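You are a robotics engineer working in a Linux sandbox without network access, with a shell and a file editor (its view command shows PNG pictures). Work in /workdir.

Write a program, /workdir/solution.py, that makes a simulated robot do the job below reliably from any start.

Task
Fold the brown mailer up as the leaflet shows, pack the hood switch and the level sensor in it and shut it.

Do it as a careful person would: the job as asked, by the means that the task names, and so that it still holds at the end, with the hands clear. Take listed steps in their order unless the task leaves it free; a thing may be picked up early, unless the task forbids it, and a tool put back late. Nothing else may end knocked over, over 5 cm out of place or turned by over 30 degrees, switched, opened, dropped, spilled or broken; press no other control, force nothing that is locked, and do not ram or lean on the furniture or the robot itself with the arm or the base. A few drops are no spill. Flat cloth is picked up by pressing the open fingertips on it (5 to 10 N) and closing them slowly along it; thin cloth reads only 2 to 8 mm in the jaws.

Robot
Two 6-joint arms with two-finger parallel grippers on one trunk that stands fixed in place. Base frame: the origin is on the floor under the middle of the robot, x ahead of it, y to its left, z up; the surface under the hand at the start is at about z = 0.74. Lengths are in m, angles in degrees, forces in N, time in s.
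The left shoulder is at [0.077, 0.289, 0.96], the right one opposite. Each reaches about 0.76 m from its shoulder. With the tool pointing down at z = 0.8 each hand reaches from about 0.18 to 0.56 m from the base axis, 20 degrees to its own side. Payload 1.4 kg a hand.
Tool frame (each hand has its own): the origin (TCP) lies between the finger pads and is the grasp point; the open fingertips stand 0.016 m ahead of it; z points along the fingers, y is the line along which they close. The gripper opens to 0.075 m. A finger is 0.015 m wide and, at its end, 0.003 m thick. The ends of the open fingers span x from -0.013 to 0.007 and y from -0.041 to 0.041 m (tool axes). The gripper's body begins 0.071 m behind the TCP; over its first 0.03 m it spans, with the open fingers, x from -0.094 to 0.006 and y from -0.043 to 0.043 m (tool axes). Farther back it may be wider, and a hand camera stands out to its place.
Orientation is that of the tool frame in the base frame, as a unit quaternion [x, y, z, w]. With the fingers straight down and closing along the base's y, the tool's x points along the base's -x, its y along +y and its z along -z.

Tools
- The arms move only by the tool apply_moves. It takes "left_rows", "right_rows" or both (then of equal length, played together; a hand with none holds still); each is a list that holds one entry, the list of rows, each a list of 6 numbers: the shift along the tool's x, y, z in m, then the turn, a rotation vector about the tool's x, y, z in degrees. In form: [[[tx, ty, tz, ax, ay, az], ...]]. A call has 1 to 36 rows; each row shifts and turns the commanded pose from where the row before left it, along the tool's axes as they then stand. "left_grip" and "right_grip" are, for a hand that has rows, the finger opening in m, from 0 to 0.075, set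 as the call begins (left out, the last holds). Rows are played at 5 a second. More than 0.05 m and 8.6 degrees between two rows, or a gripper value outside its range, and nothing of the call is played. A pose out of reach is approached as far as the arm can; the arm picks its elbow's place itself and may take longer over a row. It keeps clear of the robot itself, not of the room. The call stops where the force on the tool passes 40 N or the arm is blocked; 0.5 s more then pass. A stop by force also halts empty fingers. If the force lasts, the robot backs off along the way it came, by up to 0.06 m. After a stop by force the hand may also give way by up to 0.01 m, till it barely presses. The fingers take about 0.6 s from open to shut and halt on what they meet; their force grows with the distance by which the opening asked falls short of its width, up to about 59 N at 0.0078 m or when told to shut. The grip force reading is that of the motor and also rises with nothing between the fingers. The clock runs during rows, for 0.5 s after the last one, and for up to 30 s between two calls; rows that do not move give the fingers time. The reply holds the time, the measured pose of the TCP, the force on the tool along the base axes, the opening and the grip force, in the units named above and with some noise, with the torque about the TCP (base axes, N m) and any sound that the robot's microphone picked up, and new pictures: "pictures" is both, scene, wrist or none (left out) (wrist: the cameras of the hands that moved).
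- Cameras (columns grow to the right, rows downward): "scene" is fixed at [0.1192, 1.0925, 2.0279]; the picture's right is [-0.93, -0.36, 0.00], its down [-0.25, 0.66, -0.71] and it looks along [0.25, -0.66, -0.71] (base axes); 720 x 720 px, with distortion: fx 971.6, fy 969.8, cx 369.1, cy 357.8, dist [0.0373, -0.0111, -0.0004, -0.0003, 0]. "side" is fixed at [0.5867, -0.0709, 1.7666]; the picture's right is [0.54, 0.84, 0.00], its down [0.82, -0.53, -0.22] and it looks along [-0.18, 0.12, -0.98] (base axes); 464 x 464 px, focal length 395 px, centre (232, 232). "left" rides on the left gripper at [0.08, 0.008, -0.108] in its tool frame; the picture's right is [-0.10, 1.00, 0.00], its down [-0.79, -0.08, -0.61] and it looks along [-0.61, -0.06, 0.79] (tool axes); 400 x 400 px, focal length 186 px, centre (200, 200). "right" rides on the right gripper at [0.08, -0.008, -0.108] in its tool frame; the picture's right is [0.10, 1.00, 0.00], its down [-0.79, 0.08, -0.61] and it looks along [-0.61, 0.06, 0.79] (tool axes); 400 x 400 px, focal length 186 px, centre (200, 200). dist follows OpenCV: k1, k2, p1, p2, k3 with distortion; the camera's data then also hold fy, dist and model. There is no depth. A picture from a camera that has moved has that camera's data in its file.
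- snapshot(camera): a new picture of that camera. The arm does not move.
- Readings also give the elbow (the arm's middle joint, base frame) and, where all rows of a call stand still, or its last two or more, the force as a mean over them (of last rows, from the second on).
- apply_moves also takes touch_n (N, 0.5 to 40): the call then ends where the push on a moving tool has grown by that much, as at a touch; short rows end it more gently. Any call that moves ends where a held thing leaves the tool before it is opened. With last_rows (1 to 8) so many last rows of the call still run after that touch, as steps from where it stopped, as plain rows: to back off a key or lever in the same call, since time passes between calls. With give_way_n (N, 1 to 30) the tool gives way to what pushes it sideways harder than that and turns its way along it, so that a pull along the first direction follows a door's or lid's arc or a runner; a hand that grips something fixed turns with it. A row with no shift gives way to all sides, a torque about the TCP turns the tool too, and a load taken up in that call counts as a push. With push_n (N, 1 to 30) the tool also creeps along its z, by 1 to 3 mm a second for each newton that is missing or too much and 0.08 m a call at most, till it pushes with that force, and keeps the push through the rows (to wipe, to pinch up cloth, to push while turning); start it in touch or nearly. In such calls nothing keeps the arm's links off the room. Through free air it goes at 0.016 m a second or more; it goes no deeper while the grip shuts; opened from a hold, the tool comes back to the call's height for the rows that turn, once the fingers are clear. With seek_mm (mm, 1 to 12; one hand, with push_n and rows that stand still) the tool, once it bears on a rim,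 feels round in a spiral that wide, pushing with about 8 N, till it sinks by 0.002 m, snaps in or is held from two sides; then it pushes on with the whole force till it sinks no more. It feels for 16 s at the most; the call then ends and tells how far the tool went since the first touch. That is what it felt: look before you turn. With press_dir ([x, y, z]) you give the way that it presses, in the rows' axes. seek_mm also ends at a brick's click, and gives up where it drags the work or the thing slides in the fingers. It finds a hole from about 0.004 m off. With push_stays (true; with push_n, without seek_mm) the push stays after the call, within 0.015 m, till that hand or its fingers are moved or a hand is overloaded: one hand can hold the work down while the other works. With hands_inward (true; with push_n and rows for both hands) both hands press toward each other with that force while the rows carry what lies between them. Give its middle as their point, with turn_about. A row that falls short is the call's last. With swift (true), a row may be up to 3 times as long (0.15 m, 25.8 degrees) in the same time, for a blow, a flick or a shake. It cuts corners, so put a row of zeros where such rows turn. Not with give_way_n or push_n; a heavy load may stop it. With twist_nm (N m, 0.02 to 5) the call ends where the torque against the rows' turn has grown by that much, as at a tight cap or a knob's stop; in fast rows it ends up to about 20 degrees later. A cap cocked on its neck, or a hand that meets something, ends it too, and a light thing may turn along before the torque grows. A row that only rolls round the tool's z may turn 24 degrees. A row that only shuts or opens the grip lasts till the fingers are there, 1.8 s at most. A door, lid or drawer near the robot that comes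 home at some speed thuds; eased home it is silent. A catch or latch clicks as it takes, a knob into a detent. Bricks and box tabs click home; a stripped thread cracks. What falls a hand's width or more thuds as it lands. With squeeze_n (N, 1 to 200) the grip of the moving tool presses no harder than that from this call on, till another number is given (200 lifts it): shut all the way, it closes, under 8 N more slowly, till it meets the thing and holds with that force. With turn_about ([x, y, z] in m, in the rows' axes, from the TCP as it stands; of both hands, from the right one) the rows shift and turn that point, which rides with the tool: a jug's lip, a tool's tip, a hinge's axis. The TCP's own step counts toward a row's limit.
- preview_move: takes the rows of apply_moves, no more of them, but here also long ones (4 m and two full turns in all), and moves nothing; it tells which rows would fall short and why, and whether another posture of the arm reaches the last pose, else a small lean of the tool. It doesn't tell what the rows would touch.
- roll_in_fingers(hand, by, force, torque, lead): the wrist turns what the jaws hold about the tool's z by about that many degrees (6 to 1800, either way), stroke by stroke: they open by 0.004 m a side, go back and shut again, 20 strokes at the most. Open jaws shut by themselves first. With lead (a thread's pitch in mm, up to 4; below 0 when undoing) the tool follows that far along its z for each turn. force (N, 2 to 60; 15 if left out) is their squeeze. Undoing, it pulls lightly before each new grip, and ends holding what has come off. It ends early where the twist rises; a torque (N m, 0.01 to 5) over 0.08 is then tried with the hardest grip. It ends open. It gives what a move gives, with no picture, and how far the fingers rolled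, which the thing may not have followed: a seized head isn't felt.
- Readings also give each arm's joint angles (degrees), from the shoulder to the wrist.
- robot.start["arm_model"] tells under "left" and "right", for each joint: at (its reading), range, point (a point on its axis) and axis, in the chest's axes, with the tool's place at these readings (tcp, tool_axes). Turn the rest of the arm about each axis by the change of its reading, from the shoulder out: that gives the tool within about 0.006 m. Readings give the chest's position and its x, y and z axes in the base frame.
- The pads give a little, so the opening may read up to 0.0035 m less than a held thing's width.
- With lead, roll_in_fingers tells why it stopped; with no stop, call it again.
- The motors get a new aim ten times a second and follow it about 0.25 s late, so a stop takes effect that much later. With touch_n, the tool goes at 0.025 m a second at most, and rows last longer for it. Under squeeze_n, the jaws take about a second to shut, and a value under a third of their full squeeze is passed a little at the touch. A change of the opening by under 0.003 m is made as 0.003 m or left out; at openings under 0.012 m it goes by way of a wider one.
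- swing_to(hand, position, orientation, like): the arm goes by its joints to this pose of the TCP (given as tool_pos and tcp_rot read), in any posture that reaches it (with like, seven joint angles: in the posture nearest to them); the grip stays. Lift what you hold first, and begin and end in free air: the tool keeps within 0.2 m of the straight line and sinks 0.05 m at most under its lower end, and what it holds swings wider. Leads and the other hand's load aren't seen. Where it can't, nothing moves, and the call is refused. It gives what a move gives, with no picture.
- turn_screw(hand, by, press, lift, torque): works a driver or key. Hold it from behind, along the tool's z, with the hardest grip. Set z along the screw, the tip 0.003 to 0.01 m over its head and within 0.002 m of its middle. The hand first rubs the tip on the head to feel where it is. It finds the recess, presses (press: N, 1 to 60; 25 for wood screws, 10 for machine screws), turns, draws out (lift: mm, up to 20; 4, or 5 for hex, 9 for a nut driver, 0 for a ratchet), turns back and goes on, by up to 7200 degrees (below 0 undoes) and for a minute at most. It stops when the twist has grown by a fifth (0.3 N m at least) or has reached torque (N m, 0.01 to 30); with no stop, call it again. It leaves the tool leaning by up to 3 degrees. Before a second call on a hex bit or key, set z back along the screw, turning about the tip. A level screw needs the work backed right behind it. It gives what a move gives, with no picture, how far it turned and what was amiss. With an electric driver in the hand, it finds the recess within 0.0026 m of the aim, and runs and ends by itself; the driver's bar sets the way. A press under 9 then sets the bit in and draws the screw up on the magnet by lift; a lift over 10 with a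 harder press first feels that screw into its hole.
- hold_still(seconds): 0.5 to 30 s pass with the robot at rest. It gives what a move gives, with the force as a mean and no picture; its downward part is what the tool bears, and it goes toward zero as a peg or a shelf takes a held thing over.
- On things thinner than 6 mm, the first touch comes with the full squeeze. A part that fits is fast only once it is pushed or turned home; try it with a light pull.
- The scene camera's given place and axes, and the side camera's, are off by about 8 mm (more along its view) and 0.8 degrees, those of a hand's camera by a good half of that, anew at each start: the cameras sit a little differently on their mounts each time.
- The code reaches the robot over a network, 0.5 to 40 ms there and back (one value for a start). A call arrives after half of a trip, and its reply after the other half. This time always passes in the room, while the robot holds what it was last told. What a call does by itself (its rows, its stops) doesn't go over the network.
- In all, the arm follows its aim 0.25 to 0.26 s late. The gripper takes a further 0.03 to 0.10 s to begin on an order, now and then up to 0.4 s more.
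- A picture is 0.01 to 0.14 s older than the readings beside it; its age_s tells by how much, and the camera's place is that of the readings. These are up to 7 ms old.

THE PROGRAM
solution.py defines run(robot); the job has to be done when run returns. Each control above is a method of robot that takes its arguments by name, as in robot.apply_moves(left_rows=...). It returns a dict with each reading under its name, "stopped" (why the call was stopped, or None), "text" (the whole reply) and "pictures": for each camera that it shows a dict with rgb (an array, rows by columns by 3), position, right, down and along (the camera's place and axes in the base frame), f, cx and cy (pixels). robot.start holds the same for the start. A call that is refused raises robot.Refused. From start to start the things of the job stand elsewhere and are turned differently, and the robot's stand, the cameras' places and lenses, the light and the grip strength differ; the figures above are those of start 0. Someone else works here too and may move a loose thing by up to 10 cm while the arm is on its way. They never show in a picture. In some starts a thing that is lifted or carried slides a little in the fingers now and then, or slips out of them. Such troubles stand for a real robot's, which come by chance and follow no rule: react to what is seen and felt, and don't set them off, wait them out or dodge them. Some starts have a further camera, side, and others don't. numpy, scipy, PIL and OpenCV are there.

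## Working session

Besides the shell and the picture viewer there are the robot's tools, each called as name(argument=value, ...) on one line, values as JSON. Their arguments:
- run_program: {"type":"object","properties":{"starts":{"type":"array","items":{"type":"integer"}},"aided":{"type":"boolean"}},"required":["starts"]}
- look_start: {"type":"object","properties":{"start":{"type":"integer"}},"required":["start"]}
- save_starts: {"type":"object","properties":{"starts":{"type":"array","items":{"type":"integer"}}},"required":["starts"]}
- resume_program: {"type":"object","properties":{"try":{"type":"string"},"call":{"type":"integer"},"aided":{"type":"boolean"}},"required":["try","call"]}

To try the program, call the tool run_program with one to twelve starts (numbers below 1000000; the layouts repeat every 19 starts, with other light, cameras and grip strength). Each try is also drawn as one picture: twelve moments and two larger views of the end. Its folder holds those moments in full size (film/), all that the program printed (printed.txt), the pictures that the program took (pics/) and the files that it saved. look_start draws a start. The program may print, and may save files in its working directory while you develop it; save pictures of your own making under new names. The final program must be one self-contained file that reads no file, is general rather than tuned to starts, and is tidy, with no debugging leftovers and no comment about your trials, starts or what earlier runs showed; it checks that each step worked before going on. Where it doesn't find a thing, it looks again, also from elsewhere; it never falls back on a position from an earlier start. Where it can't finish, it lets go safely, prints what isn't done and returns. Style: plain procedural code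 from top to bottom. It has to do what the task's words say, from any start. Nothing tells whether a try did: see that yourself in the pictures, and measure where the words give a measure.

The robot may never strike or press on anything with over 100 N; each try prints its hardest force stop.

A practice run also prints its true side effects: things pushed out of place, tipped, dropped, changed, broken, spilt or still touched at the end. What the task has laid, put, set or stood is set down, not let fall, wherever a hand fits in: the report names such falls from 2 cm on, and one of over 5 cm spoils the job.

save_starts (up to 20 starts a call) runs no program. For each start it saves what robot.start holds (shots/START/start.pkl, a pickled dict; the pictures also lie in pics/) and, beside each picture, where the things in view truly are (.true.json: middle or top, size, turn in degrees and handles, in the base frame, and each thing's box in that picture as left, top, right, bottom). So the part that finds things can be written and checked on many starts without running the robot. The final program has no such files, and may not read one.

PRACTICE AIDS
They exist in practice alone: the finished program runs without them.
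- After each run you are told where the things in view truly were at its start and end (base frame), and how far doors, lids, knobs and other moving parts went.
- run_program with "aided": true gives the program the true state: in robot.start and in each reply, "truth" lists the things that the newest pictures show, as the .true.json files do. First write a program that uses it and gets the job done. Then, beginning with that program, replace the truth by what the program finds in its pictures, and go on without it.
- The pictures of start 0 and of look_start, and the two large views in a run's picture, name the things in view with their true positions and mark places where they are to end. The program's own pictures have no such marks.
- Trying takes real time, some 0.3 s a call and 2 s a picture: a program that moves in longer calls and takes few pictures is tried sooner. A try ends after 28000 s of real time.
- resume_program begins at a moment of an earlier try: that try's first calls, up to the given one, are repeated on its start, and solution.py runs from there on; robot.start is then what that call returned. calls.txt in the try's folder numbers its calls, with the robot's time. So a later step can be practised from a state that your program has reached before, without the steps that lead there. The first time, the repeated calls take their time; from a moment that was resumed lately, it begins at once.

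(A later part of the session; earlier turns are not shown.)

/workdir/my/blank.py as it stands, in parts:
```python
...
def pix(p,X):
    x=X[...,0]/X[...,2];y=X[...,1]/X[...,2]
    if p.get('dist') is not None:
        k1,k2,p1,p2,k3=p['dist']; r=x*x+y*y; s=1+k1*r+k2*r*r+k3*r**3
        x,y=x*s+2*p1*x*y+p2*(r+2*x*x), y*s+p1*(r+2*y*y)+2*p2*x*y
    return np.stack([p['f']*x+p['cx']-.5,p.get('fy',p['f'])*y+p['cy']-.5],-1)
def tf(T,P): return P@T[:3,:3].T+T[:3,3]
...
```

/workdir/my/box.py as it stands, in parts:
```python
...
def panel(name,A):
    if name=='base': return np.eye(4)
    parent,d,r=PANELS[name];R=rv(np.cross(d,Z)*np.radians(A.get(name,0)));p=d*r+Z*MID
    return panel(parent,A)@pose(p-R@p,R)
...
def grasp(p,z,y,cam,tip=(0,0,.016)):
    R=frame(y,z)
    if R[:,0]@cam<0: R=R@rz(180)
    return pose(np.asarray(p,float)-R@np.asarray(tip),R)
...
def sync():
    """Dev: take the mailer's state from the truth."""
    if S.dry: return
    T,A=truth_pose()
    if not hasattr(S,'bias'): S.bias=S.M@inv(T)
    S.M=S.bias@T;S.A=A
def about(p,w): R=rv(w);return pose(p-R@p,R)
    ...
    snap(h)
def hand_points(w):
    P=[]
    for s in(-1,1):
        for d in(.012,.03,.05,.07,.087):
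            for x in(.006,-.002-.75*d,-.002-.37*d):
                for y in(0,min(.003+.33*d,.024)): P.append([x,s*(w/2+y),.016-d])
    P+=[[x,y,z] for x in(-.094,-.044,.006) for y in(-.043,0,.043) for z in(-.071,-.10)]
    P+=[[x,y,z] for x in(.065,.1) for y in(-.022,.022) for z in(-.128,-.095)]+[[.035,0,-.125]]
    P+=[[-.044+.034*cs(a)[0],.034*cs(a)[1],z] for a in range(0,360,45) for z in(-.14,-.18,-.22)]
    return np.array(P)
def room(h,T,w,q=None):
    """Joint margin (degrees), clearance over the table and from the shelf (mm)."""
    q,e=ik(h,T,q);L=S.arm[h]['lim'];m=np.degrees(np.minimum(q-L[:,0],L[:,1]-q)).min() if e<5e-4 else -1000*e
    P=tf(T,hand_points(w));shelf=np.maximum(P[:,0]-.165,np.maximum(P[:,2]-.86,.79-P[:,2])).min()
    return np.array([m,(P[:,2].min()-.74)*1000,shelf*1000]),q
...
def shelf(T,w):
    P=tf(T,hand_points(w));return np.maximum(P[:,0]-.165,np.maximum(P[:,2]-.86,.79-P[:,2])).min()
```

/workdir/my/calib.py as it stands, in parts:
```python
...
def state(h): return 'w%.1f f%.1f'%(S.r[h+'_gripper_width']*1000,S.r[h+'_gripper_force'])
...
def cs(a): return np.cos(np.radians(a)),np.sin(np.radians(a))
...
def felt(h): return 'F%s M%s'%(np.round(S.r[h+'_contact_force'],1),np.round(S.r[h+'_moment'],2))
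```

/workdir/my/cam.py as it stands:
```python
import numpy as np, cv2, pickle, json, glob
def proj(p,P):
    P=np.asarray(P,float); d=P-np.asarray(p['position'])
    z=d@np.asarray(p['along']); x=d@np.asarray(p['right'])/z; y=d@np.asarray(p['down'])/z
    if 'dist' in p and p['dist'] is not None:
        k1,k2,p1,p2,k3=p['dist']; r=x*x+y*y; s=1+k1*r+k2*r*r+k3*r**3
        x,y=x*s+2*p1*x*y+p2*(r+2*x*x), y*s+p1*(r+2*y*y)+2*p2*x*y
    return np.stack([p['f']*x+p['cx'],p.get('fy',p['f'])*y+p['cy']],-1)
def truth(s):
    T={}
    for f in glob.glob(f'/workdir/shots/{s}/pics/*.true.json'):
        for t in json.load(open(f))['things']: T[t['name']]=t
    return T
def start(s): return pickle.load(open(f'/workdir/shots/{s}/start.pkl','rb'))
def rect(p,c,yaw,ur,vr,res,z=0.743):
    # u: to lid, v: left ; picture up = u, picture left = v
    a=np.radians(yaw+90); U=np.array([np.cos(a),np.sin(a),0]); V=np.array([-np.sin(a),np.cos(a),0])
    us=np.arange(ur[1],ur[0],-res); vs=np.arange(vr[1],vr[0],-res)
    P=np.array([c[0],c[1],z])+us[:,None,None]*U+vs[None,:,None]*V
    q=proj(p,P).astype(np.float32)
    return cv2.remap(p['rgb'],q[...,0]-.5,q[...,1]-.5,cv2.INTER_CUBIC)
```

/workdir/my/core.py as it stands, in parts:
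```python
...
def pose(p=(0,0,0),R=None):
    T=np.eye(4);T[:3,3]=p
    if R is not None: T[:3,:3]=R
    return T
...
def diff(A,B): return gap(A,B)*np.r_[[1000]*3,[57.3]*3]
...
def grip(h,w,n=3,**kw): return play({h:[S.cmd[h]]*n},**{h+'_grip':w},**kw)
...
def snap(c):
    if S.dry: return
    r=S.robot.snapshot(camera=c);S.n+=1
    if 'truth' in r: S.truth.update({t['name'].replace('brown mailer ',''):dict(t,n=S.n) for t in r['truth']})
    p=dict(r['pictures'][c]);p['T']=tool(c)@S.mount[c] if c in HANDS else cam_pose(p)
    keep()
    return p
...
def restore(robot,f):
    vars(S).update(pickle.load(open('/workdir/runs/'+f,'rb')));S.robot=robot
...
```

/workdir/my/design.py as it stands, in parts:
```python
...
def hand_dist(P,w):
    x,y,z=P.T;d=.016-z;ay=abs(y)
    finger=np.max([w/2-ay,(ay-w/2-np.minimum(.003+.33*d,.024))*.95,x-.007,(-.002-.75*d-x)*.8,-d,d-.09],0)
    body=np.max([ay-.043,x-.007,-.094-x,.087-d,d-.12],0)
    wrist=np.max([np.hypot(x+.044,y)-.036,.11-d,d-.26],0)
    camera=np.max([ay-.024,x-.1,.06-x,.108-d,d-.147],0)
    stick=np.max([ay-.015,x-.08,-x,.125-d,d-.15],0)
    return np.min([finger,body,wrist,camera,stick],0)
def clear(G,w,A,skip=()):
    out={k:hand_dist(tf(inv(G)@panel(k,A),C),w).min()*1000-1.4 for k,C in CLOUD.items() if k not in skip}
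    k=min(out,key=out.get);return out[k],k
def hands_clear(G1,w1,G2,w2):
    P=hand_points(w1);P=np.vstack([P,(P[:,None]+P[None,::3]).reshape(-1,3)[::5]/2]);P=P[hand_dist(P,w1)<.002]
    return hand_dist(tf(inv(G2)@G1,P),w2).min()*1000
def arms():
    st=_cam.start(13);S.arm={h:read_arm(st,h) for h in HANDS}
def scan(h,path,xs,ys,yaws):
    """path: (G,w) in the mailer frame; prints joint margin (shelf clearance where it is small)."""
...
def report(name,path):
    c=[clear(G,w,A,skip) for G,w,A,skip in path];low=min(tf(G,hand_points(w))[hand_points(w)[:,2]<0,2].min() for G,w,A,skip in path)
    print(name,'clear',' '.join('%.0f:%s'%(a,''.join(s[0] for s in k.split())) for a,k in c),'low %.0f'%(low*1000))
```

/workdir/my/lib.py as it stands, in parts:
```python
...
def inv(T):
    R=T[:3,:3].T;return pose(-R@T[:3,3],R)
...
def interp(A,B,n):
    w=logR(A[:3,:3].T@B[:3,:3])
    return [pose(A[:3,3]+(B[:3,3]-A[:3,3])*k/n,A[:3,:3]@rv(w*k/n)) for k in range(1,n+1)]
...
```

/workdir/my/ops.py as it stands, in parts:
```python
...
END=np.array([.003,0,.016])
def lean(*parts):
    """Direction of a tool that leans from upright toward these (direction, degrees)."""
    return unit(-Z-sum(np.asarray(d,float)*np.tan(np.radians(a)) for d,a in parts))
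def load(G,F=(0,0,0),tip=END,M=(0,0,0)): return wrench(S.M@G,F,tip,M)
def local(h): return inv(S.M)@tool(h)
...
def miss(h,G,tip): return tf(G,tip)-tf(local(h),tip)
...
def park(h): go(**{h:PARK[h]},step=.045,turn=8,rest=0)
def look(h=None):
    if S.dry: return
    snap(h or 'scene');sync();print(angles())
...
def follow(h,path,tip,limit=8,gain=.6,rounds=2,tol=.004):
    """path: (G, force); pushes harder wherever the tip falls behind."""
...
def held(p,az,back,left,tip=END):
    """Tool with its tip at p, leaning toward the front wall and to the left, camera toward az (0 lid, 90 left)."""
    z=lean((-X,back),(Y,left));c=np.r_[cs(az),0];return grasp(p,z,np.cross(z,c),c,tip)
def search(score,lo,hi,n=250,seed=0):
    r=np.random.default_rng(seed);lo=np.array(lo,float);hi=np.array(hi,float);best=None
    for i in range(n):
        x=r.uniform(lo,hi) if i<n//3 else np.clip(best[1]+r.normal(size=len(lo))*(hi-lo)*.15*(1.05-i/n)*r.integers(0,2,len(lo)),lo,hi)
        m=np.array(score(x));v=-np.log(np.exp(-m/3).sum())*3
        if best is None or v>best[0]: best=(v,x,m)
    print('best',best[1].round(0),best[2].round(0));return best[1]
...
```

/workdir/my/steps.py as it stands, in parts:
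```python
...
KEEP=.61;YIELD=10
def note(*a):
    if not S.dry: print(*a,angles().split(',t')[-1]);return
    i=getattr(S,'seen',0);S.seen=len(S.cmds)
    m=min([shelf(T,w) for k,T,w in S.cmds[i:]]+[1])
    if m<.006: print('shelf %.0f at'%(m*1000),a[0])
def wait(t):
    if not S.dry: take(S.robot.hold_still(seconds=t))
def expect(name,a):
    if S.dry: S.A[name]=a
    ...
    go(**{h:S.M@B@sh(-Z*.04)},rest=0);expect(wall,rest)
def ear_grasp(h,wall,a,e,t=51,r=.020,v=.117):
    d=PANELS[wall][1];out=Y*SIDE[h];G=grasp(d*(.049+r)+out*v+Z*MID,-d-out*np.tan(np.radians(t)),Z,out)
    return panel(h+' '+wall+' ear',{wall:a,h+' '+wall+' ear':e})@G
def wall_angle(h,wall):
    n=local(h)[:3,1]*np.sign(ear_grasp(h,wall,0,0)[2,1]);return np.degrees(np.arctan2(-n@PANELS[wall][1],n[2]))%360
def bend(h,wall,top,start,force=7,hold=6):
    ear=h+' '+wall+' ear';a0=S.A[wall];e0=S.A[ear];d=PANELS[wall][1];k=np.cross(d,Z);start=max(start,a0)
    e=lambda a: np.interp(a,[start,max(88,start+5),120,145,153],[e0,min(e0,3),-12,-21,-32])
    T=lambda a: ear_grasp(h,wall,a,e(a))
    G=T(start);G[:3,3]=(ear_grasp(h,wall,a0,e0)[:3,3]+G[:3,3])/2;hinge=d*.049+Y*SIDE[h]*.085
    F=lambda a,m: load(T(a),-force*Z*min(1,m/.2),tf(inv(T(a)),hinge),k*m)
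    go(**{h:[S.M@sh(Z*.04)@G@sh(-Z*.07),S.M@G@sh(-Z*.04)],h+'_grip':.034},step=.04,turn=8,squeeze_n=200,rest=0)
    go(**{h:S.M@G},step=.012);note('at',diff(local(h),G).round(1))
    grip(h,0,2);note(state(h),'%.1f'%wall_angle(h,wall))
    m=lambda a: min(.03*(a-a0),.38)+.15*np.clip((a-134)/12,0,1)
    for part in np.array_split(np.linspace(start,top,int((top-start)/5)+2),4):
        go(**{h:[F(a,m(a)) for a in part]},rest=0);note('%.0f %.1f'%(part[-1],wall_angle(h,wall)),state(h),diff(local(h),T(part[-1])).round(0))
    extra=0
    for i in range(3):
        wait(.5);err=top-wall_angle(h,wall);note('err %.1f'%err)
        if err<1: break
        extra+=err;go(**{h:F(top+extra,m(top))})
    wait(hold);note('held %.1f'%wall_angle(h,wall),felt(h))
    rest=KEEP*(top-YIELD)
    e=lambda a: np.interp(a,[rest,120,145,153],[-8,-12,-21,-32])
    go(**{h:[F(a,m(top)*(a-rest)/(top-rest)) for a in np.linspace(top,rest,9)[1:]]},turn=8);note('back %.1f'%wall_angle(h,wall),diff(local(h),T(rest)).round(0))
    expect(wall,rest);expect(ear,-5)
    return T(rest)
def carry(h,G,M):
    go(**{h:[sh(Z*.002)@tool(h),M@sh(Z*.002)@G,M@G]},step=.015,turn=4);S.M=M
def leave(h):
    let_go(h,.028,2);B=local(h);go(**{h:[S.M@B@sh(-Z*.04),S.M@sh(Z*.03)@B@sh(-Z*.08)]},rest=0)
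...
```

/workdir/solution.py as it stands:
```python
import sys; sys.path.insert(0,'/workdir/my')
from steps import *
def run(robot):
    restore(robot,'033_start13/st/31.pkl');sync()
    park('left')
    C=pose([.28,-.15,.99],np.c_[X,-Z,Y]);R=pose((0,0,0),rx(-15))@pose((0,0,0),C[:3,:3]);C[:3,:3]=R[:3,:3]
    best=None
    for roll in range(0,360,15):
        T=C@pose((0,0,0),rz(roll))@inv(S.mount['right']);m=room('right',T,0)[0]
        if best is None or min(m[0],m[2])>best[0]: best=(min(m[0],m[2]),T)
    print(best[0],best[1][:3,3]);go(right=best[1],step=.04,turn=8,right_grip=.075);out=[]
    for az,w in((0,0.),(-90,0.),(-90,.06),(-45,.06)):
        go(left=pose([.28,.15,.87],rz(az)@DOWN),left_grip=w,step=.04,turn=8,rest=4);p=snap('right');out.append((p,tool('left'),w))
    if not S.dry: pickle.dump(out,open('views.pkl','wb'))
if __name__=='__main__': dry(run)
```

resume_program(try="runs/033_start13", call=31, aided=true)

```text
start 13: the program crashed; ended at 57 s after 5 calls; force stops 0; side effects: none; picture: runs/044_start13/film.png
truly, at the start (base frame, m): brown mailer middle [0.34, -0.037, 0.741], turned -93.0 degrees; hood switch middle [0.396, 0.359, 0.748], turned -58.0 degrees; brown mailer inside top [0.344, -0.037, 0.743], turned -93.0 degrees; level sensor middle [0.442, -0.24, 0.748], turned -94.0 degrees; brown mailer right wall top middle [0.332, -0.184, 0.741], turned to -0.0 degrees (shut 90.0, open 0.0); brown mailer right outer wall middle [0.334, -0.153, 0.741], turned to -0.0 degrees (shut 90.0, open 0.0); brown mailer right inner wall middle [0.331, -0.214, 0.741], turned to -0.0 degrees (shut 90.0, open 0.0); brown mailer right back ear middle [0.409, -0.147, 0.741], turned to 0.0 degrees (shut 90.0, open 0.0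); brown mailer right front ear middle [0.259, -0.139, 0.741], turned to -0.0 degrees (shut 90.0, open 0.0); brown mailer right lid wing middle [0.486, -0.142, 0.741], turned to 0.0 degrees (shut 90.0, open 0.0); brown mailer back wall middle [0.417, -0.041, 0.741], turned to -0.0 degrees (shut 90.0, open 0.0); brown mailer left front ear middle [0.271, 0.073, 0.741], turned to -0.0 degrees (shut 90.0, open 0.0); brown mailer front wall middle [0.264, -0.033, 0.741], turned to 0.0 degrees (shut 90.0, open 0.0); brown mailer left outer wall middle [0.346, 0.079, 0.741], turned to -0.0 degrees (shut 90.0, open 0.0); brown mailer left wall top middle [0.348, 0.11, 0.741], turned to -0.0 degrees (shut 90.0, open 0.0); brown mailer left inner wall middle [0.349, 0.139, 0.741], turned to -0.0 degrees (shut 90.0, open 0.0)
truly, at the end (base frame, m): brown mailer middle [0.33, -0.096, 0.742], turned -78.0 degrees; hood switch middle [0.396, 0.359, 0.748], turned -58.0 degrees; brown mailer inside top [0.334, -0.095, 0.743], turned -78.0 degrees; level sensor middle [0.442, -0.24, 0.748], turned -94.0 degrees; brown mailer left inner wall middle [0.292, 0.077, 0.742], turned to 0.0 degrees (shut 90.0, open 0.0); brown mailer left wall top middle [0.298, 0.048, 0.742], turned to 0.0 degrees (shut 90.0, open 0.0); brown mailer left outer wall middle [0.305, 0.017, 0.741], turned to -0.0 degrees (shut 90.0, open 0.0); brown mailer left back ear middle [0.38, 0.024, 0.742], turned to 0.0 degrees (shut 90.0, open 0.0); brown mailer left front ear middle [0.234, -0.008, 0.742], turned to 0.0 degrees (shut 90.0, open 0.0); brown mailer front wall middle [0.256, -0.112, 0.742], turned to 0.0 degrees (shut 90.0, open 0.0); brown mailer left lid wing middle [0.457, 0.032, 0.742], turned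 to 0.0 degrees (shut 90.0, open 0.0); brown mailer back wall middle [0.405, -0.079, 0.741], turned to -0.0 degrees (shut 90.0, open 0.0); brown mailer right front ear middle [0.28, -0.216, 0.742], turned to 0.0 degrees (shut 90.0, open 0.0); brown mailer lid middle [0.478, -0.063, 0.742], turned to 0.0 degrees (shut 90.0, open 0.0); brown mailer right outer wall middle [0.355, -0.209, 0.741], turned to -0.0 degrees (shut 90.0, open 0.0); brown mailer right back ear middle [0.426, -0.183, 0.742], turned to 0.0 degrees (shut 90.0, open 0.0)
truly, parts that move: brown mailer right wall top turns from 90 (shut) to 0 (open) degrees: -0 at the start, -0 to -0 on the way, 0 at the end; brown mailer right outer wall turns from 90 (shut) to 0 (open) degrees: -0 at the start, -0 to -0 on the way, -0 at the end; brown mailer right inner wall turns from 90 (shut) to 0 (open) degrees: -0 at the start, -0 to -0 on the way, 0 at the end; brown mailer right back ear turns from 90 (shut) to 0 (open) degrees: 0 at the start, 0 to 0 on the way, 0 at the end; brown mailer right front ear turns from 90 (shut) to 0 (open) degrees: -0 at the start, -0 to -0 on the way, 0 at the end; brown mailer right lid wing turns from 90 (shut) to 0 (open) degrees: 0 at the start, 0 to 0 on the way, 0 at the end; brown mailer back wall turns from 90 (shut) to 0 (open) degrees: -0 at the start, -0 to -0 on the way, -0 at the end; brown mailer left front ear turns from 90 (shut) to 0 (open) degrees: -0 at the start, -0 to -0 on the way, 0 at the end
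54.24254148601164 [ 0.281  -0.0151  0.9514]
STOPPED 36 None ['left hand out of reach, approached as far as the arm can: row 11 (row 11: the arm would meet the other arm; short by 0.0 m and 7.0 degrees)']
Traceback (most recent call last):
  File "solution.py", line 13, in run
    go(left=pose([.28,.15,.87],rz(az)@DOWN),left_grip=w,step=.04,turn=8,rest=4);p=snap('right');out.append((p,tool('left'),w))
    ~~^^^^^^^^^^^^^^^^^^^^^^^^^^^^^^^^^^^^^^^^^^^^^^^^^^^^^^^^^^^^^^^^^^^^^^^^^
  File "/workdir/my/core.py", line 134, in go
    return play({h:v+[v[-1]]*rest for h,v in P.items()},**kw)
  File "/workdir/my/core.py", line 109, in play
    if 'out of reach' in r['text']: raise Stuck('reach')
                                    ^^^^^^^^^^^^^^^^^^^^
core.Stuck: reach
```

```bash
cd /workdir; sed -i 's/\[.28,.15,.87\]/[.28,.19,.87]/; s/C=pose(\[.28,-.15,.99\]/C=pose([.28,-.15,.97]/' solution.py; python solution.py
```

```text
54.99412167591247 [ 0.2803 -0.0151  0.9313]
left margins [125.  91.  50.  24.  86.  63.] shelf 47
right margins [129.  82.  53.  27.  62.  84.] shelf 73
```

resume_program(try="runs/033_start13", call=31, aided=true)

```text
start 13: the program ran to its end; ended at 62 s after 10 calls; force stops 0; side effects: none; picture: runs/045_start13/film.png
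truly, at the start (base frame, m): brown mailer middle [0.34, -0.037, 0.741], turned -93.0 degrees; hood switch middle [0.396, 0.359, 0.748], turned -58.0 degrees; brown mailer inside top [0.344, -0.037, 0.743], turned -93.0 degrees; level sensor middle [0.442, -0.24, 0.748], turned -94.0 degrees; brown mailer right wall top middle [0.332, -0.184, 0.741], turned to -0.0 degrees (shut 90.0, open 0.0); brown mailer right outer wall middle [0.334, -0.153, 0.741], turned to -0.0 degrees (shut 90.0, open 0.0); brown mailer right inner wall middle [0.331, -0.214, 0.741], turned to -0.0 degrees (shut 90.0, open 0.0); brown mailer right back ear middle [0.409, -0.147, 0.741], turned to 0.0 degrees (shut 90.0, open 0.0); brown mailer right front ear middle [0.259, -0.139, 0.741], turned to -0.0 degrees (shut 90.0, open 0.0); brown mailer right lid wing middle [0.486, -0.142, 0.741], turned to 0.0 degrees (shut 90.0, open 0.0); brown mailer back wall middle [0.417, -0.041, 0.741], turned to -0.0 degrees (shut 90.0, open 0.0); brown mailer left front ear middle [0.271, 0.073, 0.741], turned to -0.0 degrees (shut 90.0, open 0.0); brown mailer front wall middle [0.264, -0.033, 0.741], turned to 0.0 degrees (shut 90.0, open 0.0); brown mailer left outer wall middle [0.346, 0.079, 0.741], turned to -0.0 degrees (shut 90.0, open 0.0); brown mailer left wall top middle [0.348, 0.11, 0.741], turned to -0.0 degrees (shut 90.0, open 0.0); brown mailer left inner wall middle [0.349, 0.139, 0.741], turned to -0.0 degrees (shut 90.0, open 0.0)
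truly, at the end (base frame, m): brown mailer middle [0.33, -0.096, 0.742], turned -78.0 degrees; hood switch middle [0.396, 0.359, 0.748], turned -58.0 degrees; brown mailer inside top [0.334, -0.095, 0.743], turned -78.0 degrees; level sensor middle [0.442, -0.24, 0.748], turned -94.0 degrees; brown mailer left inner wall middle [0.292, 0.077, 0.742], turned to 0.0 degrees (shut 90.0, open 0.0); brown mailer left outer wall middle [0.305, 0.017, 0.741], turned to -0.0 degrees (shut 90.0, open 0.0); brown mailer left front ear middle [0.234, -0.008, 0.742], turned to 0.0 degrees (shut 90.0, open 0.0); brown mailer left wall top middle [0.298, 0.048, 0.742], turned to 0.0 degrees (shut 90.0, open 0.0); brown mailer front wall middle [0.256, -0.112, 0.742], turned to 0.0 degrees (shut 90.0, open 0.0); brown mailer left back ear middle [0.38, 0.024, 0.742], turned to 0.0 degrees (shut 90.0, open 0.0); brown mailer back wall middle [0.405, -0.079, 0.741], turned to -0.0 degrees (shut 90.0, open 0.0); brown mailer left lid wing middle [0.457, 0.032, 0.742], turned to 0.0 degrees (shut 90.0, open 0.0); brown mailer right front ear middle [0.28, -0.216, 0.742], turned to 0.0 degrees (shut 90.0, open 0.0); brown mailer lid middle [0.478, -0.063, 0.742], turned to 0.0 degrees (shut 90.0, open 0.0); brown mailer right outer wall middle [0.355, -0.209, 0.741], turned to -0.0 degrees (shut 90.0, open 0.0); brown mailer right back ear middle [0.426, -0.183, 0.742], turned to 0.0 degrees (shut 90.0, open 0.0)
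truly, parts that move: brown mailer right wall top turns from 90 (shut) to 0 (open) degrees: -0 at the start, -0 to -0 on the way, 0 at the end; brown mailer right outer wall turns from 90 (shut) to 0 (open) degrees: -0 at the start, -0 to -0 on the way, -0 at the end; brown mailer right inner wall turns from 90 (shut) to 0 (open) degrees: -0 at the start, -0 to -0 on the way, 0 at the end; brown mailer right back ear turns from 90 (shut) to 0 (open) degrees: 0 at the start, 0 to 0 on the way, 0 at the end; brown mailer right front ear turns from 90 (shut) to 0 (open) degrees: -0 at the start, -0 to -0 on the way, 0 at the end; brown mailer right lid wing turns from 90 (shut) to 0 (open) degrees: 0 at the start, 0 to 0 on the way, 0 at the end; brown mailer back wall turns from 90 (shut) to 0 (open) degrees: -0 at the start, -0 to -0 on the way, -0 at the end; brown mailer left front ear turns from 90 (shut) to 0 (open) degrees: -0 at the start, -0 to -0 on the way, 0 at the end
54.99412167591247 [ 0.2803 -0.0151  0.9313]
```

```bash
cd /workdir; cat > /tmp/v.py <<'E'
import sys; sys.path.insert(0,'/workdir/my')
from steps import *
from blank import pix
V=pickle.load(open('/workdir/runs/045_start13/views.pkl','rb'))
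ims=[]
for (p,T,w),plane in zip(V[:3],('y','x','x')):
    res=.0005;a=np.arange(-.13,.13,res);z=np.arange(-.24,.04,res)
    A,Zz=np.meshgrid(a,z)
    P=np.stack([A,0*A,Zz],-1) if plane=='y' else np.stack([0*A-(0.0 if w else 0.044),A,Zz],-1)
    q=pix(p,tf(inv(p['T'])@T,P.reshape(-1,3))).reshape(*A.shape,2).astype(np.float32)
    im=cv2.remap(p['rgb'],q[...,0],q[...,1],cv2.INTER_CUBIC)[...,::-1];im=(255*(im/255.)**.55).astype(np.uint8).copy()
    f=lambda a_,z_:(int((a_+.13)/res),int((z_+.24)/res))
    if plane=='y':
        pts=[(.007,.016),(-.002,.016),(-.002-.75*.087,-.071),(-.094,-.071),(-.094,-.104),(-.08,-.104),(-.08,-.24),(-.008,-.24),(-.008,-.104),(.007,-.104)]
        cv2.rectangle(im,f(.06,-.131),f(.1,-.092),(0,255,0),1)
    else:
        pts=[(w/2,.016),(w/2+.003,.016),(w/2+.024,-.048),(w/2+.024,-.071),(.043,-.071),(.043,-.104),(-.043,-.104),(-.043,-.071),(-w/2-.024,-.071),(-w/2-.024,-.048),(-w/2-.003,.016),(-w/2,.016)]
    cv2.polylines(im,[np.array([f(*x) for x in pts])],True,(0,255,0),1);ims.append(im)
    print((inv(T)@p['T'])[:3,3])
cv2.imwrite('/workdir/my/a.png',np.hstack(ims))
E
python /tmp/v.py
```

```text
[ 0.0001 -0.3372 -0.0977]
[-0.337   0.0007 -0.0981]
[-0.3385  0.0006 -0.0993]
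```

View /workdir/my/a.png

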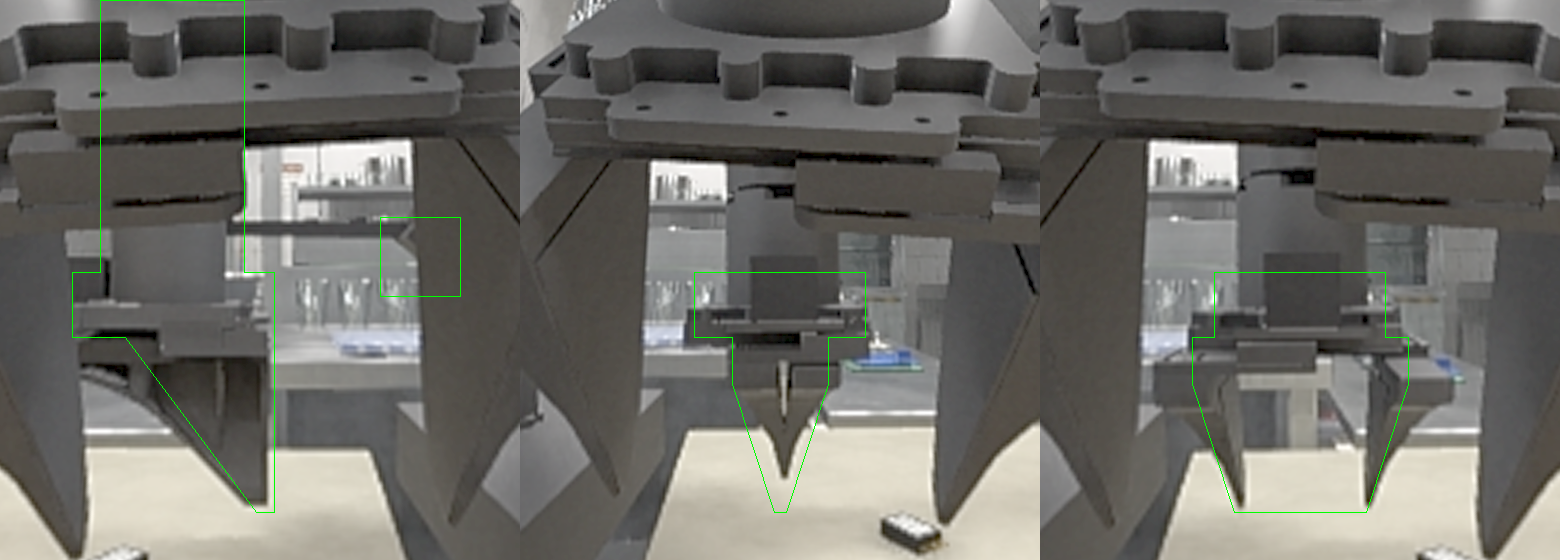

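```bash
cd /workdir; python - <<'E'
s=open('my/box.py').read()
a=s.index('def hand_points');b=s.index('def room')
s=s[:a]+'''def wedge(d): return np.interp(d,[0,.048,.059,.066,.1],[-.003,-.047,-.066,-.09,-.094])
def thick(d): return np.interp(d,[0,.012,.042,.06],[.003,.004,.012,.027])
def hand_points(w):
    P=[]
    for s in(-1,1):
        for d in(.012,.03,.048,.066,.087):
            for x in(.006,wedge(d),wedge(d)/2):
                for y in(0,thick(d)): P.append([x,s*(w/2+y),.016-d])
    P+=[[x,y,z] for x in(-.094,-.044,.006) for y in(-.045,0,.045) for z in(-.071,-.088)]
    P+=[[x,y,z] for x in(.065,.1) for y in(-.022,.022) for z in(-.128,-.095)]+[[.035,0,-.125]]
    P+=[[-.044+.034*cs(a)[0],.034*cs(a)[1],z] for a in range(0,360,45) for z in(-.14,-.18,-.22)]
    return np.array(P)
'''+s[b:]
open('my/box.py','w').write(s)
s=open('my/design.py').read()
s=s.replace("(ay-w/2-np.minimum(.003+.33*d,.024))*.95,x-.007,(-.002-.75*d-x)*.8,-d,d-.09]","(ay-w/2-thick(d))*.93,x-.007,np.minimum((wedge(d)-x)*.72,np.maximum(.066-d,-.094-x)),-d,d-.09]")
s=s.replace("body=np.max([ay-.043,x-.007,-.094-x,.087-d,d-.12],0)","body=np.max([ay-.045,x-.007,-.094-x,.085-d,d-.104],0)")
s=s.replace("np.hypot(x+.044,y)-.036,.11-d","np.hypot(x+.044,y)-.032,.10-d")
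open('my/design.py','w').write(s)
E
cat > /tmp/s1.py <<'E'
import sys; sys.path.insert(0,'/workdir/my')
from steps import *
arms()
E=lambda a: np.interp(a,[88,120,145,153],[0,-12,-21,-32])
def eg(a,tilt,t=51): return about(X*.05,Y*np.radians(tilt))@ear_grasp('left','front',a-tilt,E(a),t)
for t in(45,51):
  scan('left',[(eg(a,b,t),.01) for a,b in((40,22),(50,15),(60,5),(65,0),(75,0),(90,0),(110,0),(130,0),(150,0))],(.37,.39,.41),(-.09,-.06,-.03,0),(-8,0,8,16))
  for lw in(0,-22): report('b',[(eg(a,0,t),.003,{'front':a,'back':80,'left front ear':E(a),'left wing':lw},('left front ear',)) for a in(90,110,120,130,140,150)])
E
python /tmp/s1.py
```

```text
x0.37 |y-0.09  11    8   12s  18s |y-0.06   8    2    5s  12s |y-0.03   5  -25  -23s   6s |y+0.00   2  -44  -60s -27s
x0.39 |y-0.09  12   11   13   20s |y-0.06  12    6    7   14s |y-0.03   9    1   -2    6s |y+0.00   7  -12  -46  -17s
x0.41 |y-0.09   3   14   15   21  |y-0.06   4   10   10   15  |y-0.03   4    7    4    8  |y+0.00   3    5  -14   -1 
b clear 10:lo 8:lo 6:lw -4:lw -6:lw -11:lw low 29
b clear 10:lo 8:lo 8:lo 5:lw 4:lw -0:lw low 29
x0.37 |y-0.09   5   -5    0s   7s |y-0.06   3  -39  -46s  -5s |y-0.03   3  -72  -93s -61s |y+0.00   4  -75  -99s -99s
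x0.39 |y-0.09  10    3    3    8s |y-0.06   9   -8  -24    0s |y-0.03  10  -28  -68  -47s |y+0.00   9  -37  -95  -94s
x0.41 |y-0.09  15    7    5    9s |y-0.06  15    4   -2    2s |y-0.03  14    1  -35  -29s |y+0.00  13    1  -66  -78s
b clear 9:lo 9:lo 8:lo 5:lw 1:lw -5:lw low 14
b clear 9:lo 9:lo 8:lo 8:lo 9:lo 7:lw low 14
```

```bash
cd /workdir; cat > /tmp/s1.py <<'E'
import sys; sys.path.insert(0,'/workdir/my')
from steps import *
arms()
E=lambda a: np.interp(a,[88,120,145,153],[0,-12,-21,-32])
def eg(a,tilt,t=51): return about(X*.05,Y*np.radians(tilt))@ear_grasp('left','front',a-tilt,E(a),t)
for t in(40,46):
  scan('left',[(eg(a,b,t),.01) for a,b in((55,25),(65,15),(75,5),(80,0),(90,0),(110,0),(130,0),(150,0))],(.35,.37,.39,.41),(-.09,-.06,-.03,0),(-8,0,8,16))
  for lw in(0,-22): report('b',[(eg(a,0,t),.003,{'front':a,'back':80,'left front ear':E(a),'left wing':lw},('left front ear',)) for a in(90,110,120,130,140,150)])
for a,b in((55,25),(65,15),(80,0),(110,0),(150,0)): print(a,np.degrees(room('left',pose([.39,-.04,.74],rz(4))@eg(a,b,46),0)[1]).round())
print(np.degrees(S.arm['left']['lim']).T)
E
python /tmp/s1.py
```

```text
x0.35 |y-0.09  15   18   19   23s |y-0.06  15   12   13   16s |y-0.03  11    8    7   10s |y+0.00   9    4    2    4s
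x0.37 |y-0.09   8   21   21   24  |y-0.06   9   16   15   18  |y-0.03   9   11   10   12  |y+0.00   8    8    5    6 
x0.39 |y-0.09  -2   20   24   26  |y-0.06   1   19   18   20  |y-0.03   2   15   13   14  |y+0.00   2   12    9    9 
x0.41 |y-0.09 -90   13   27   29  |y-0.06 -86   13   21   23  |y-0.03 -42   12   17   17  |y+0.00 -35   10   13   12 
b clear 10:lo 9:lo 3:lw -9:lw -10:lw -9:lw low 33
b clear 10:lo 9:lo 9:lo 1:lw -3:lw -8:lw low 33
x0.35 |y-0.09  17   14   14   17s |y-0.06  13    9    9   11s |y-0.03  10    5    3    5s |y+0.00   9    2  -12   -9s
x0.37 |y-0.09  21   18   17   19  |y-0.06  17   13   11   13  |y-0.03  15    9    7    7  |y+0.00  13    6    2    2 
x0.39 |y-0.09  14   21   20   21  |y-0.06  14   17   15   15  |y-0.03  12   13   10   10  |y+0.00  11   11    6    5 
x0.41 |y-0.09   6   25   23   24  |y-0.06   6   21   18   18  |y-0.03   6   17   14   13  |y+0.00   5   15   10    8 
b clear 10:lo 8:lo 7:lw -2:lw -5:lw -10:lw low 27
b clear 10:lo 8:lo 7:lo 7:lw 5:lw 1:lw low 27
55 [ 37.  15. 162. -51.  74. -56.]
65 [ 34.  15. 157. -40.  67. -53.]
80 [ 29.  22. 147. -24.  57. -51.]
110 [ 22.  31. 124.   9.  45. -41.]
150 [ 19.  54.  89.  51.  41. -23.]
[[-148.  -88.    2.  -88.    2. -118.]
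 [ 173.  118.  175.   88.  178.  118.]]
```

```bash
cd /workdir; cat > /tmp/s2.py <<'E'
import sys; sys.path.insert(0,'/workdir/my')
from steps import *
arms()
wall=sys.argv[1];ear='left '+wall+' ear';d=PANELS[wall][1]
H=grasp([-.049,-.045,.028],lean((-Y,32)),X,-Y)
TH=[-10,15,45,75,105,130,150]
Ms=[pose([.37,0,.74],rz(a)) for a in(-8,8)]
def path(x):
    out=[]
    for th in TH:
        k=[np.interp(th,[-10,70,150],x[i::3]) for i in range(3)]
        A={'front':84,'back':82,ear:th};p=tf(panel(ear,A),d*(.049+.028)+Y*.117-Z*.004)
        if wall=='back': A['left front ear']=0
        else: A['left back ear']=85
        out.append((held(p,*k),A))
    return out
def score(x):
    m=[]
    for G,A in path(x):
        P=hand_points(0);P=P[P[:,2]<-.02]
        own=hand_dist(tf(inv(G)@panel(ear,A),CLOUD[ear]),0).min()*1000
        m.append([min(room('left',M@G,0)[0][0] for M in Ms),tf(G,P)[:,2].min()*1000,min(shelf(M@G,0) for M in Ms)*1000-10,min(clear(G,0,dict(A,**{'left wing':w}),(ear,))[0] for w in(0,-25)),hands_clear(G,0,H,.003)-30,own*2+16])
    return np.min(m,0)
for seed in(0,1):
    x=search(score,[45,-30,0]*3,[230,45,62]*3,n=330,seed=seed)
E
(python /tmp/s2.py back > /tmp/o1 &  python /tmp/s2.py front > /tmp/o2; wait); cat /tmp/o1 /tmp/o2
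```

```text
best [219.  42.   0. 230.  43.  58.  76.  28.  53.] [20. 12. 46.  5. 12. 13.]
best [173.  15.  50.  73.  25.  50.  74.  25.  55.] [21. 24. 63. 10. 15. 13.]
best [165.  -8.  13. 105.  32.  49. 193.  17.  42.] [16. 23. 16.  8. 30. 12.]
best [ 89. -29.  41. 131.  30.  43. 181.  21.  51.] [21. 33. 14.  9. 32. 13.]
```

```bash
cd /workdir; sed -i '/^for seed/,$d' /tmp/s2.py; cat >> /tmp/s2.py <<'E'
search(lambda x:score(np.tile(x,3)),[45,-30,0],[230,45,62],n=200)
search(lambda x:score(np.r_[x,x[3:]]),[45,-30,0]*2,[230,45,62]*2,n=260)
print(score([170,15,50,90,25,50,90,25,50]).round(),score([130,15,45]*3).round(),score([110,15,45]*3).round())
E
(python /tmp/s2.py back > /tmp/o1 &  python /tmp/s2.py front > /tmp/o2; wait); cat /tmp/o1 /tmp/o2
```

```text
best [230.  38.  47.] [23. 33. 49.  7. 17. 12.]
best [217.  30.  32. 215.  44.  53.] [20. 38. 41.  8. 30. 13.]
[24. 23. 73.  3.  3. 12.] [ 41.  38.  79. -14.  28.  11.] [ 38.  34. 107. -14.   9.  12.]
best [230.   4.  39.] [27. 30. 22.  7. 38. 13.]
best [199. -25.  43. 215.  14.  51.] [30. 19. 25.  8. 41. 14.]
[ 15.  23. -15.  -2.   9.   9.] [20. 38. -9.  5. 19. 13.] [17. 34. 20.  3.  9. 12.]
```

```bash
cd /workdir; python - <<'E'
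s=open('my/steps.py').read()
s=s.replace("def ear_grasp(h,wall,a,e,t=51,","def ear_grasp(h,wall,a,e,t=48,")
a=s.index('def bend');b=s.index('def carry')
s=s[:a]+'''def resume(robot,f):
    restore(robot,f)
    if S.dry: sync_dry()
    else: wait(.5);look()
def sync_dry():
    S.dry=False;sync();S.dry=True
def tipped(b): return about(X*.05,Y*np.radians(b))
def ear_angle(a): return np.interp(a,[88,120,145,153],[0,-12,-21,-32])
def pinch_ear(h,wall,start,tilt=0,w=.034):
    a0=S.A[wall];e0=S.A[h+' '+wall+' ear'];G=tipped(tilt)@ear_grasp(h,wall,start-tilt,e0)
    G[:3,3]=((tipped(tilt)@ear_grasp(h,wall,a0,e0))[:3,3]*(1 if tilt else .5)+G[:3,3]*(0 if tilt else .5))
    go(**{h:[S.M@sh(Z*.04)@G@sh(-Z*.07),S.M@G@sh(-Z*.045)],h+'_grip':w},step=.04,turn=8,squeeze_n=200,rest=0)
    go(**{h:S.M@G},step=.012);note('at',diff(local(h),G).round(1))
    grip(h,0,2);note(state(h),'%.1f'%wall_angle(h,wall))
def bend(h,wall,top,start,tilt=0,force=7,hold=6):
    ear=h+' '+wall+' ear';a0=S.A[wall];e0=S.A[ear];d=PANELS[wall][1];k=np.cross(d,Z)
    e=lambda a: ear_angle(a)+e0*np.interp(a,[start,max(100,start+5)],[1,0])
    b=lambda a: np.interp(a,[start,start+22],[tilt,0])
    T=lambda a: tipped(b(a))@ear_grasp(h,wall,a-b(a),e(a));hinge=d*.049+Y*SIDE[h]*.085
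    F=lambda a,m: load(T(a),-Z*(force*min(1,m/.3)*(1-b(a)/45)+max(0,m-.38)*25),tf(inv(T(a)),hinge),k*m)
    m=lambda a: min(.03*(a-a0),.38)+.2*np.clip((a-134)/12,0,1)
    for part in np.array_split(np.linspace(start,top,int((top-start)/5)+2),4):
        go(**{h:[F(a,m(a)) for a in part]},rest=0);note('%.0f %.1f'%(part[-1],wall_angle(h,wall)),state(h),diff(local(h),T(part[-1])).round(0))
    extra=0
    for i in range(3):
        wait(.5);err=top-wall_angle(h,wall);note('err %.1f'%err)
        if err<1: break
        extra+=err;go(**{h:F(top+extra,m(top))})
    wait(hold);note('held %.1f'%wall_angle(h,wall),felt(h))
    rest=KEEP*(top-YIELD)
    e=lambda a: min(-8,ear_angle(a));b=lambda a: 0
    go(**{h:[F(a,m(top)*(a-rest)/(top-rest)) for a in np.linspace(top,rest,9)[1:]]},turn=8);note('back %.1f'%wall_angle(h,wall),diff(local(h),T(rest)).round(0))
    expect(wall,rest);expect(ear,-8)
    return T(rest)
def tip_back(h,tilt):
    p=tf(panel('tuck',S.A),[.222,SIDE[h]*.035,.004]);T=lambda b: held(tf(tipped(b),p),180-SIDE[h]*30,45,SIDE[h]*25)
    go(**{h:S.M@T(-10),h+'_grip':0},step=.04,turn=8,rest=0,squeeze_n=200);go(**{h:[S.M@T(b) for b in(0,tilt/2,tilt)]},step=.01);note('tipped')
    return T
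def hold(h,force=12,v=.05):
    out=Y*SIDE[h];G=grasp(-X*.0735+out*v+Z*MID,X-out*np.tan(np.radians(33)),Z,out);T=lambda a: panel('front',{'front':a})@G;a0=S.A['front']
    go(**{h:S.M@T(a0)@sh(-Z*.06),h+'_grip':.03},step=.04,turn=8,rest=0,squeeze_n=200);go(**{h:S.M@T(a0)},step=.012)
    grip(h,0,2);S.held=T(88);bear(h,force);note('held',state(h))
def borne(force): return load(S.held,-Z*force,tf(inv(S.held),[-.049,S.held[1,3]*.6,0]))
def bear(h,force): go(**{h:borne(force)},step=.01)
def fold_ear(h,wall,top=150,hold=2.5):
    ear=h+' '+wall+' ear';s=SIDE[h];A=dict(S.A,front=88);e0=A[ear];point=PANELS[wall][1]*.077+Y*s*.117-Z*.003
    B=lambda a: panel(ear,dict(A,**{ear:a}))
    T=lambda a: held(tf(B(a),point),225*s,*((38,48*s) if wall=='back' else (5,40*s)))
    F=lambda a,m=1: (T(a),B(a)[:3,2]*m*np.clip(.28*(a-e0),0,3+.008*a))
    go(**{h:[S.M@T(e0-30)@sh(-Z*.08)],h+'_grip':0},step=.04,turn=8,rest=0,squeeze_n=200);go(**{h:S.M@T(e0-30)},step=.015,rest=0)
    for part in np.array_split(np.linspace(e0-15,top,14),3):
        go(**{h:[load(*F(a)) for a in part]},step=.008,rest=0);note('%.0f'%part[-1],(miss(h,T(part[-1]),END)*1000).round(0))
    follow(h,[F(top)],END,limit=5,rounds=3,tol=.003);wait(hold);note('held')
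    go(**{h:[load(*F(a,(a-75)/(top-75))) for a in np.linspace(top,75,6)[1:]]+[S.M@T(70)@sh(-Z*.08)]},step=.02,rest=0);expect(ear,80);note('done')
'''+s[b:]
open('my/steps.py','w').write(s)
E
cat > solution.py <<'E'
import sys; sys.path.insert(0,'/workdir/my')
from steps import *
def run(robot):
    resume(robot,'041_start13/st/68.pkl');h='left'
    pinch_ear(h,'back',42);G=bend(h,'back',151,42)
    carry(h,G,pose([.395,-.06,S.M[2,3]],rz(6)));note('carried')
    leave(h);look(h)
    T=tip_back('right',23)
    pinch_ear(h,'front',55,23,.05)
    go(right=[S.M@T(-5),PARK['right']],step=.04,turn=8,rest=0)
    G=bend(h,'front',151,55,23)
    carry(h,G,pose([.37,0,S.M[2,3]],rz(0)));note('carried')
    leave(h);look(h);park(h);look()
if __name__=='__main__': dry(run)
E
python solution.py
```

```text
left margins [124.  65.   5.  24.  36.  33.] shelf 13
right margins [136.  85.  50.  24.  83. 106.] shelf 90
```

resume_program(try="runs/041_start13", call=68, aided=true)

```text
start 13: the program ran to its end; ended at 189 s after 37 calls; force stops 0; side effects: none; picture: runs/046_start13/film.png
truly, at the start (base frame, m): brown mailer middle [0.34, -0.037, 0.741], turned -93.0 degrees; hood switch middle [0.396, 0.359, 0.748], turned -58.0 degrees; brown mailer inside top [0.344, -0.037, 0.743], turned -93.0 degrees; level sensor middle [0.442, -0.24, 0.748], turned -94.0 degrees; brown mailer right wall top middle [0.332, -0.184, 0.741], turned to -0.0 degrees (shut 90.0, open 0.0); brown mailer right outer wall middle [0.334, -0.153, 0.741], turned to -0.0 degrees (shut 90.0, open 0.0); brown mailer right inner wall middle [0.331, -0.214, 0.741], turned to -0.0 degrees (shut 90.0, open 0.0); brown mailer right back ear middle [0.409, -0.147, 0.741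], turned to 0.0 degrees (shut 90.0, open 0.0); brown mailer right front ear middle [0.259, -0.139, 0.741], turned to -0.0 degrees (shut 90.0, open 0.0); brown mailer right lid wing middle [0.486, -0.142, 0.741], turned to 0.0 degrees (shut 90.0, open 0.0); brown mailer back wall middle [0.417, -0.041, 0.741], turned to -0.0 degrees (shut 90.0, open 0.0); brown mailer left front ear middle [0.271, 0.073, 0.741], turned to -0.0 degrees (shut 90.0, open 0.0); brown mailer front wall middle [0.264, -0.033, 0.741], turned to 0.0 degrees (shut 90.0, open 0.0); brown mailer left outer wall middle [0.346, 0.079, 0.741], turned to -0.0 degrees (shut 90.0, open 0.0); brown mailer left wall top middle [0.348, 0.11, 0.741], turned to -0.0 degrees (shut 90.0, open 0.0); brown mailer left inner wall middle [0.349, 0.139, 0.741], turned to -0.0 degrees (shut 90.0, open 0.0)
truly, at the end (base frame, m): brown mailer middle [0.413, -0.008, 0.741], turned -81.0 degrees; hood switch middle [0.396, 0.359, 0.748], turned -58.0 degrees; brown mailer inside top [0.417, -0.008, 0.743], turned -81.0 degrees; level sensor middle [0.362, -0.448, 0.748], turned -95.0 degrees; brown mailer left inner wall middle [0.385, 0.166, 0.743], turned to 1.1 degrees (shut 90.0, open 0.0); brown mailer right inner wall middle [0.44, -0.183, 0.742], turned to -0.6 degrees (shut 90.0, open 0.0); brown mailer right front ear middle [0.375, -0.122, 0.767], turned to -1.4 degrees (shut 90.0, open 0.0); brown mailer left wall top middle [0.39, 0.137, 0.742], turned to 0.0 degrees (shut 90.0, open 0.0); brown mailer right wall top middle [0.436, -0.153, 0.742], turned to -0.2 degrees (shut 90.0, open 0.0); brown mailer left front ear middle [0.339, 0.087, 0.766], turned to -9.2 degrees (shut 90.0, open 0.0); brown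 mailer right outer wall middle [0.431, -0.123, 0.742], turned to 0.6 degrees (shut 90.0, open 0.0); brown mailer left outer wall middle [0.395, 0.106, 0.742], turned to 0.6 degrees (shut 90.0, open 0.0); brown mailer left lid wing middle [0.491, 0.1, 0.834], turned to -27.9 degrees (shut 90.0, open 0.0); brown mailer left back ear middle [0.455, 0.106, 0.766], turned to -2.5 degrees (shut 90.0, open 0.0); brown mailer right lid wing middle [0.512, -0.091, 0.837], turned to -0.0 degrees (shut 90.0, open 0.0); brown mailer right back ear middle [0.491, -0.103, 0.764], turned to -12.0 degrees (shut 90.0, open 0.0)
truly, parts that move: brown mailer right wall top turns from 90 (shut) to 0 (open) degrees: -0 at the start, -0.2 to 0.8 on the way, -0.2 at the end; brown mailer right outer wall turns from 90 (shut) to 0 (open) degrees: -0 at the start, -0 to 0.7 on the way, 0.6 at the end; brown mailer right inner wall turns from 90 (shut) to 0 (open) degrees: -0 at the start, -0.6 to -0 on the way, -0.6 at the end; brown mailer right back ear turns from 90 (shut) to 0 (open) degrees: 0 at the start, -14.8 to 0 on the way, -12 at the end; brown mailer right front ear turns from 90 (shut) to 0 (open) degrees: -0 at the start, -2 to 2.1 on the way, -1.4 at the end; brown mailer right lid wing turns from 90 (shut) to 0 (open) degrees: 0 at the start, 0 to 0 on the way, -0 at the end; brown mailer back wall turns from 90 (shut) to 0 (open) degrees: -0 at the start, -0 to 148 on the way, 69.3 at the end; brown mailer left front ear turns from 90 (shut) to 0 (open) degrees: -0 at the start, -52.5 to 1.5 on the way, -9.2 at the end
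#70 M[336, -94, 742],-83.0,t0 B=21 lbe=19 lo=1
at [-1.2 -0.4 -2.5 -0.   0.2 -0.3] 0 B=21 lbe=19 lo=1
w2.2 f54.1 39.6 0 F=0 B=38 lfe=0 lbe=21 lo=1 lid=-3 lw=-5
67 67.1 w2.2 f54.6 [ 1. -1. -0.  0. -0.  0.] 0 F=0 B=65 lfe=0 lbe=20 lid=-3 lw=-6
96 96.3 w2.2 f53.8 [ 5. -5.  8. -3.  0.  1.] 3 F=0 B=95 lfe=0 lbe=16 lid=-3 lw=-10
126 124.4 w2.2 f53.9 [-19. -11.  -2.  -2.   3.  -5.] 0 B=125 lfe=0 lbe=-18 lw=-42
151 146.6 w2.5 f53.9 [-13. -11.   1.  -4.   6.  -1.] 3 F=3 B=143 lfe=0 lbe=-26 lo=1 lid=2 lw=-50
err 3.7 3 F=3 B=144 lfe=0 lbe=-28 lo=1 lid=2 lw=-51
err -0.9 5 F=5 B=146 lfe=1 lbe=-26 lo=1 lid=3 lw=-50
held 153.0 F[-0.6  2.2 17.1] M[-0.79  1.56 -0.09] 4 F=4 B=148 lfe=1 lbe=-28 lo=2 lid=3 lw=-51
back 88.6 [10. -9.  9. -3. -2. -0.] 3 F=1 B=90 lfe=1 rfe=2 lbe=-18 rbe=-15 lo=1 lid=1 lw=-42
carried 2 F=1 B=88 lfe=1 rfe=2? lbe=1 rbe=-15 lo=1 lid=0 lw=-28
#86 M[387, -55, 741],-94.0,t0 F=1? B=87 lfe=1 rfe=2? lbe=-2 rbe=-15? rt=1 lid=0 lw=-28
tipped 13 F=1? B=77 lfe=1 rfe=2? lbe=-2 rbe=-13 ro=1 rt=1? lid=0 lw=-28
at [-1.5 -0.9 -0.3  0.1  0.1 -0.1] 14 F=1 B=77 lfe=1 rfe=2? lbe=-2 rbe=-13 ro=1? rt=1? lid=0 lw=-28
w3.2 f54.2 52.9 23 F=8 B=75 lfe=-18 rfe=2? lbe=-2 rbe=-12 lo=2 ro=1? rt=1? lw=-28
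79 80.9 w3.2 f54.5 [-2.  3.  9. -2.  2.  1.] 4 F=54 B=75 lfe=-22 rfe=1 lbe=-2 rbe=-12? lo=3 ro=1? rt=1 lw=-28
103 103.6 w3.2 f53.8 [ 7.  2. 13. -1.  0.  1.] 3 F=80 B=75 lfe=-30 rfe=1 lbe=-2 rbe=-12? lo=3 ro=1? rt=1? lw=-28
127 128.3 w3.6 f54.3 [ 5. -6. 17. -4.  0.  1.] 2 F=93 B=75 lfe=-44 rfe=1 lbe=-2 rbe=-12? lo=2 ro=1? rt=1? lw=-28
151 151.6 w3.2 f53.9 [16. -7. 20. -4. -2.  2.] 3 F=120 B=75 lfe=-52 rfe=1 lbe=-2 rbe=-12? lo=3 ro=1? rt=1? lw=-28
err -1.3 3 F=121 B=75 lfe=-52 rfe=1 lbe=-2 rbe=-12? lo=3 ro=1? rt=1? lw=-28
held 151.5 F[ 2.9  2.8 17.7] M[-0.54 -0.28  0.12] 2 F=140 B=67 lfe=-24 rfe=-2 lbe=-2 rbe=-12 lo=3 ro=1? rt=1? lw=-34
back 86.2 [  4. -15.  22.  -4.  -0.  -0.] 18 F=84 B=67 lfe=1 rfe=-1 lbe=-2 rbe=-12? lo=3 lt=12 li=3 ro=1? rt=1 lw=-28
carried 19 F=78 B=67 lfe=2 rfe=-1 lbe=-2 rbe=-12? lo=3 lt=13 li=3 ro=1? rt=1? lw=-28
#103 M[413, -8, 741],-81.0,t0 F=77 B=69 lfe=-9 rfe=-1 lbe=-2 rbe=-12? lo=1 li=1 ro=1? rt=1? ri=-1 lw=-28
#105 M[413, -8, 741],-81.0,t0 F=77? B=69? lfe=-9 rfe=-1 lbe=-2 rbe=-12 lo=1 li=1 ro=1 ri=-1 lw=-28
```

```bash
cd /workdir; cat > solution.py <<'E'
import sys; sys.path.insert(0,'/workdir/my')
from steps import *
def run(robot):
    resume(robot,'046_start13/st/105.pkl')
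    G=pose([.33,.10,.93],rz(-30)@ry(-20)@DOWN);go(left=G,step=.04,turn=8)
    for t in(1,5,10,20,30): wait(t);snap('left');print(t,{k:v['now'] for k,v in S.truth.items() if k in('front wall','back wall','left lid wing','left front ear') and v['n']==S.n})
E
true
```

```text
(no output)
```

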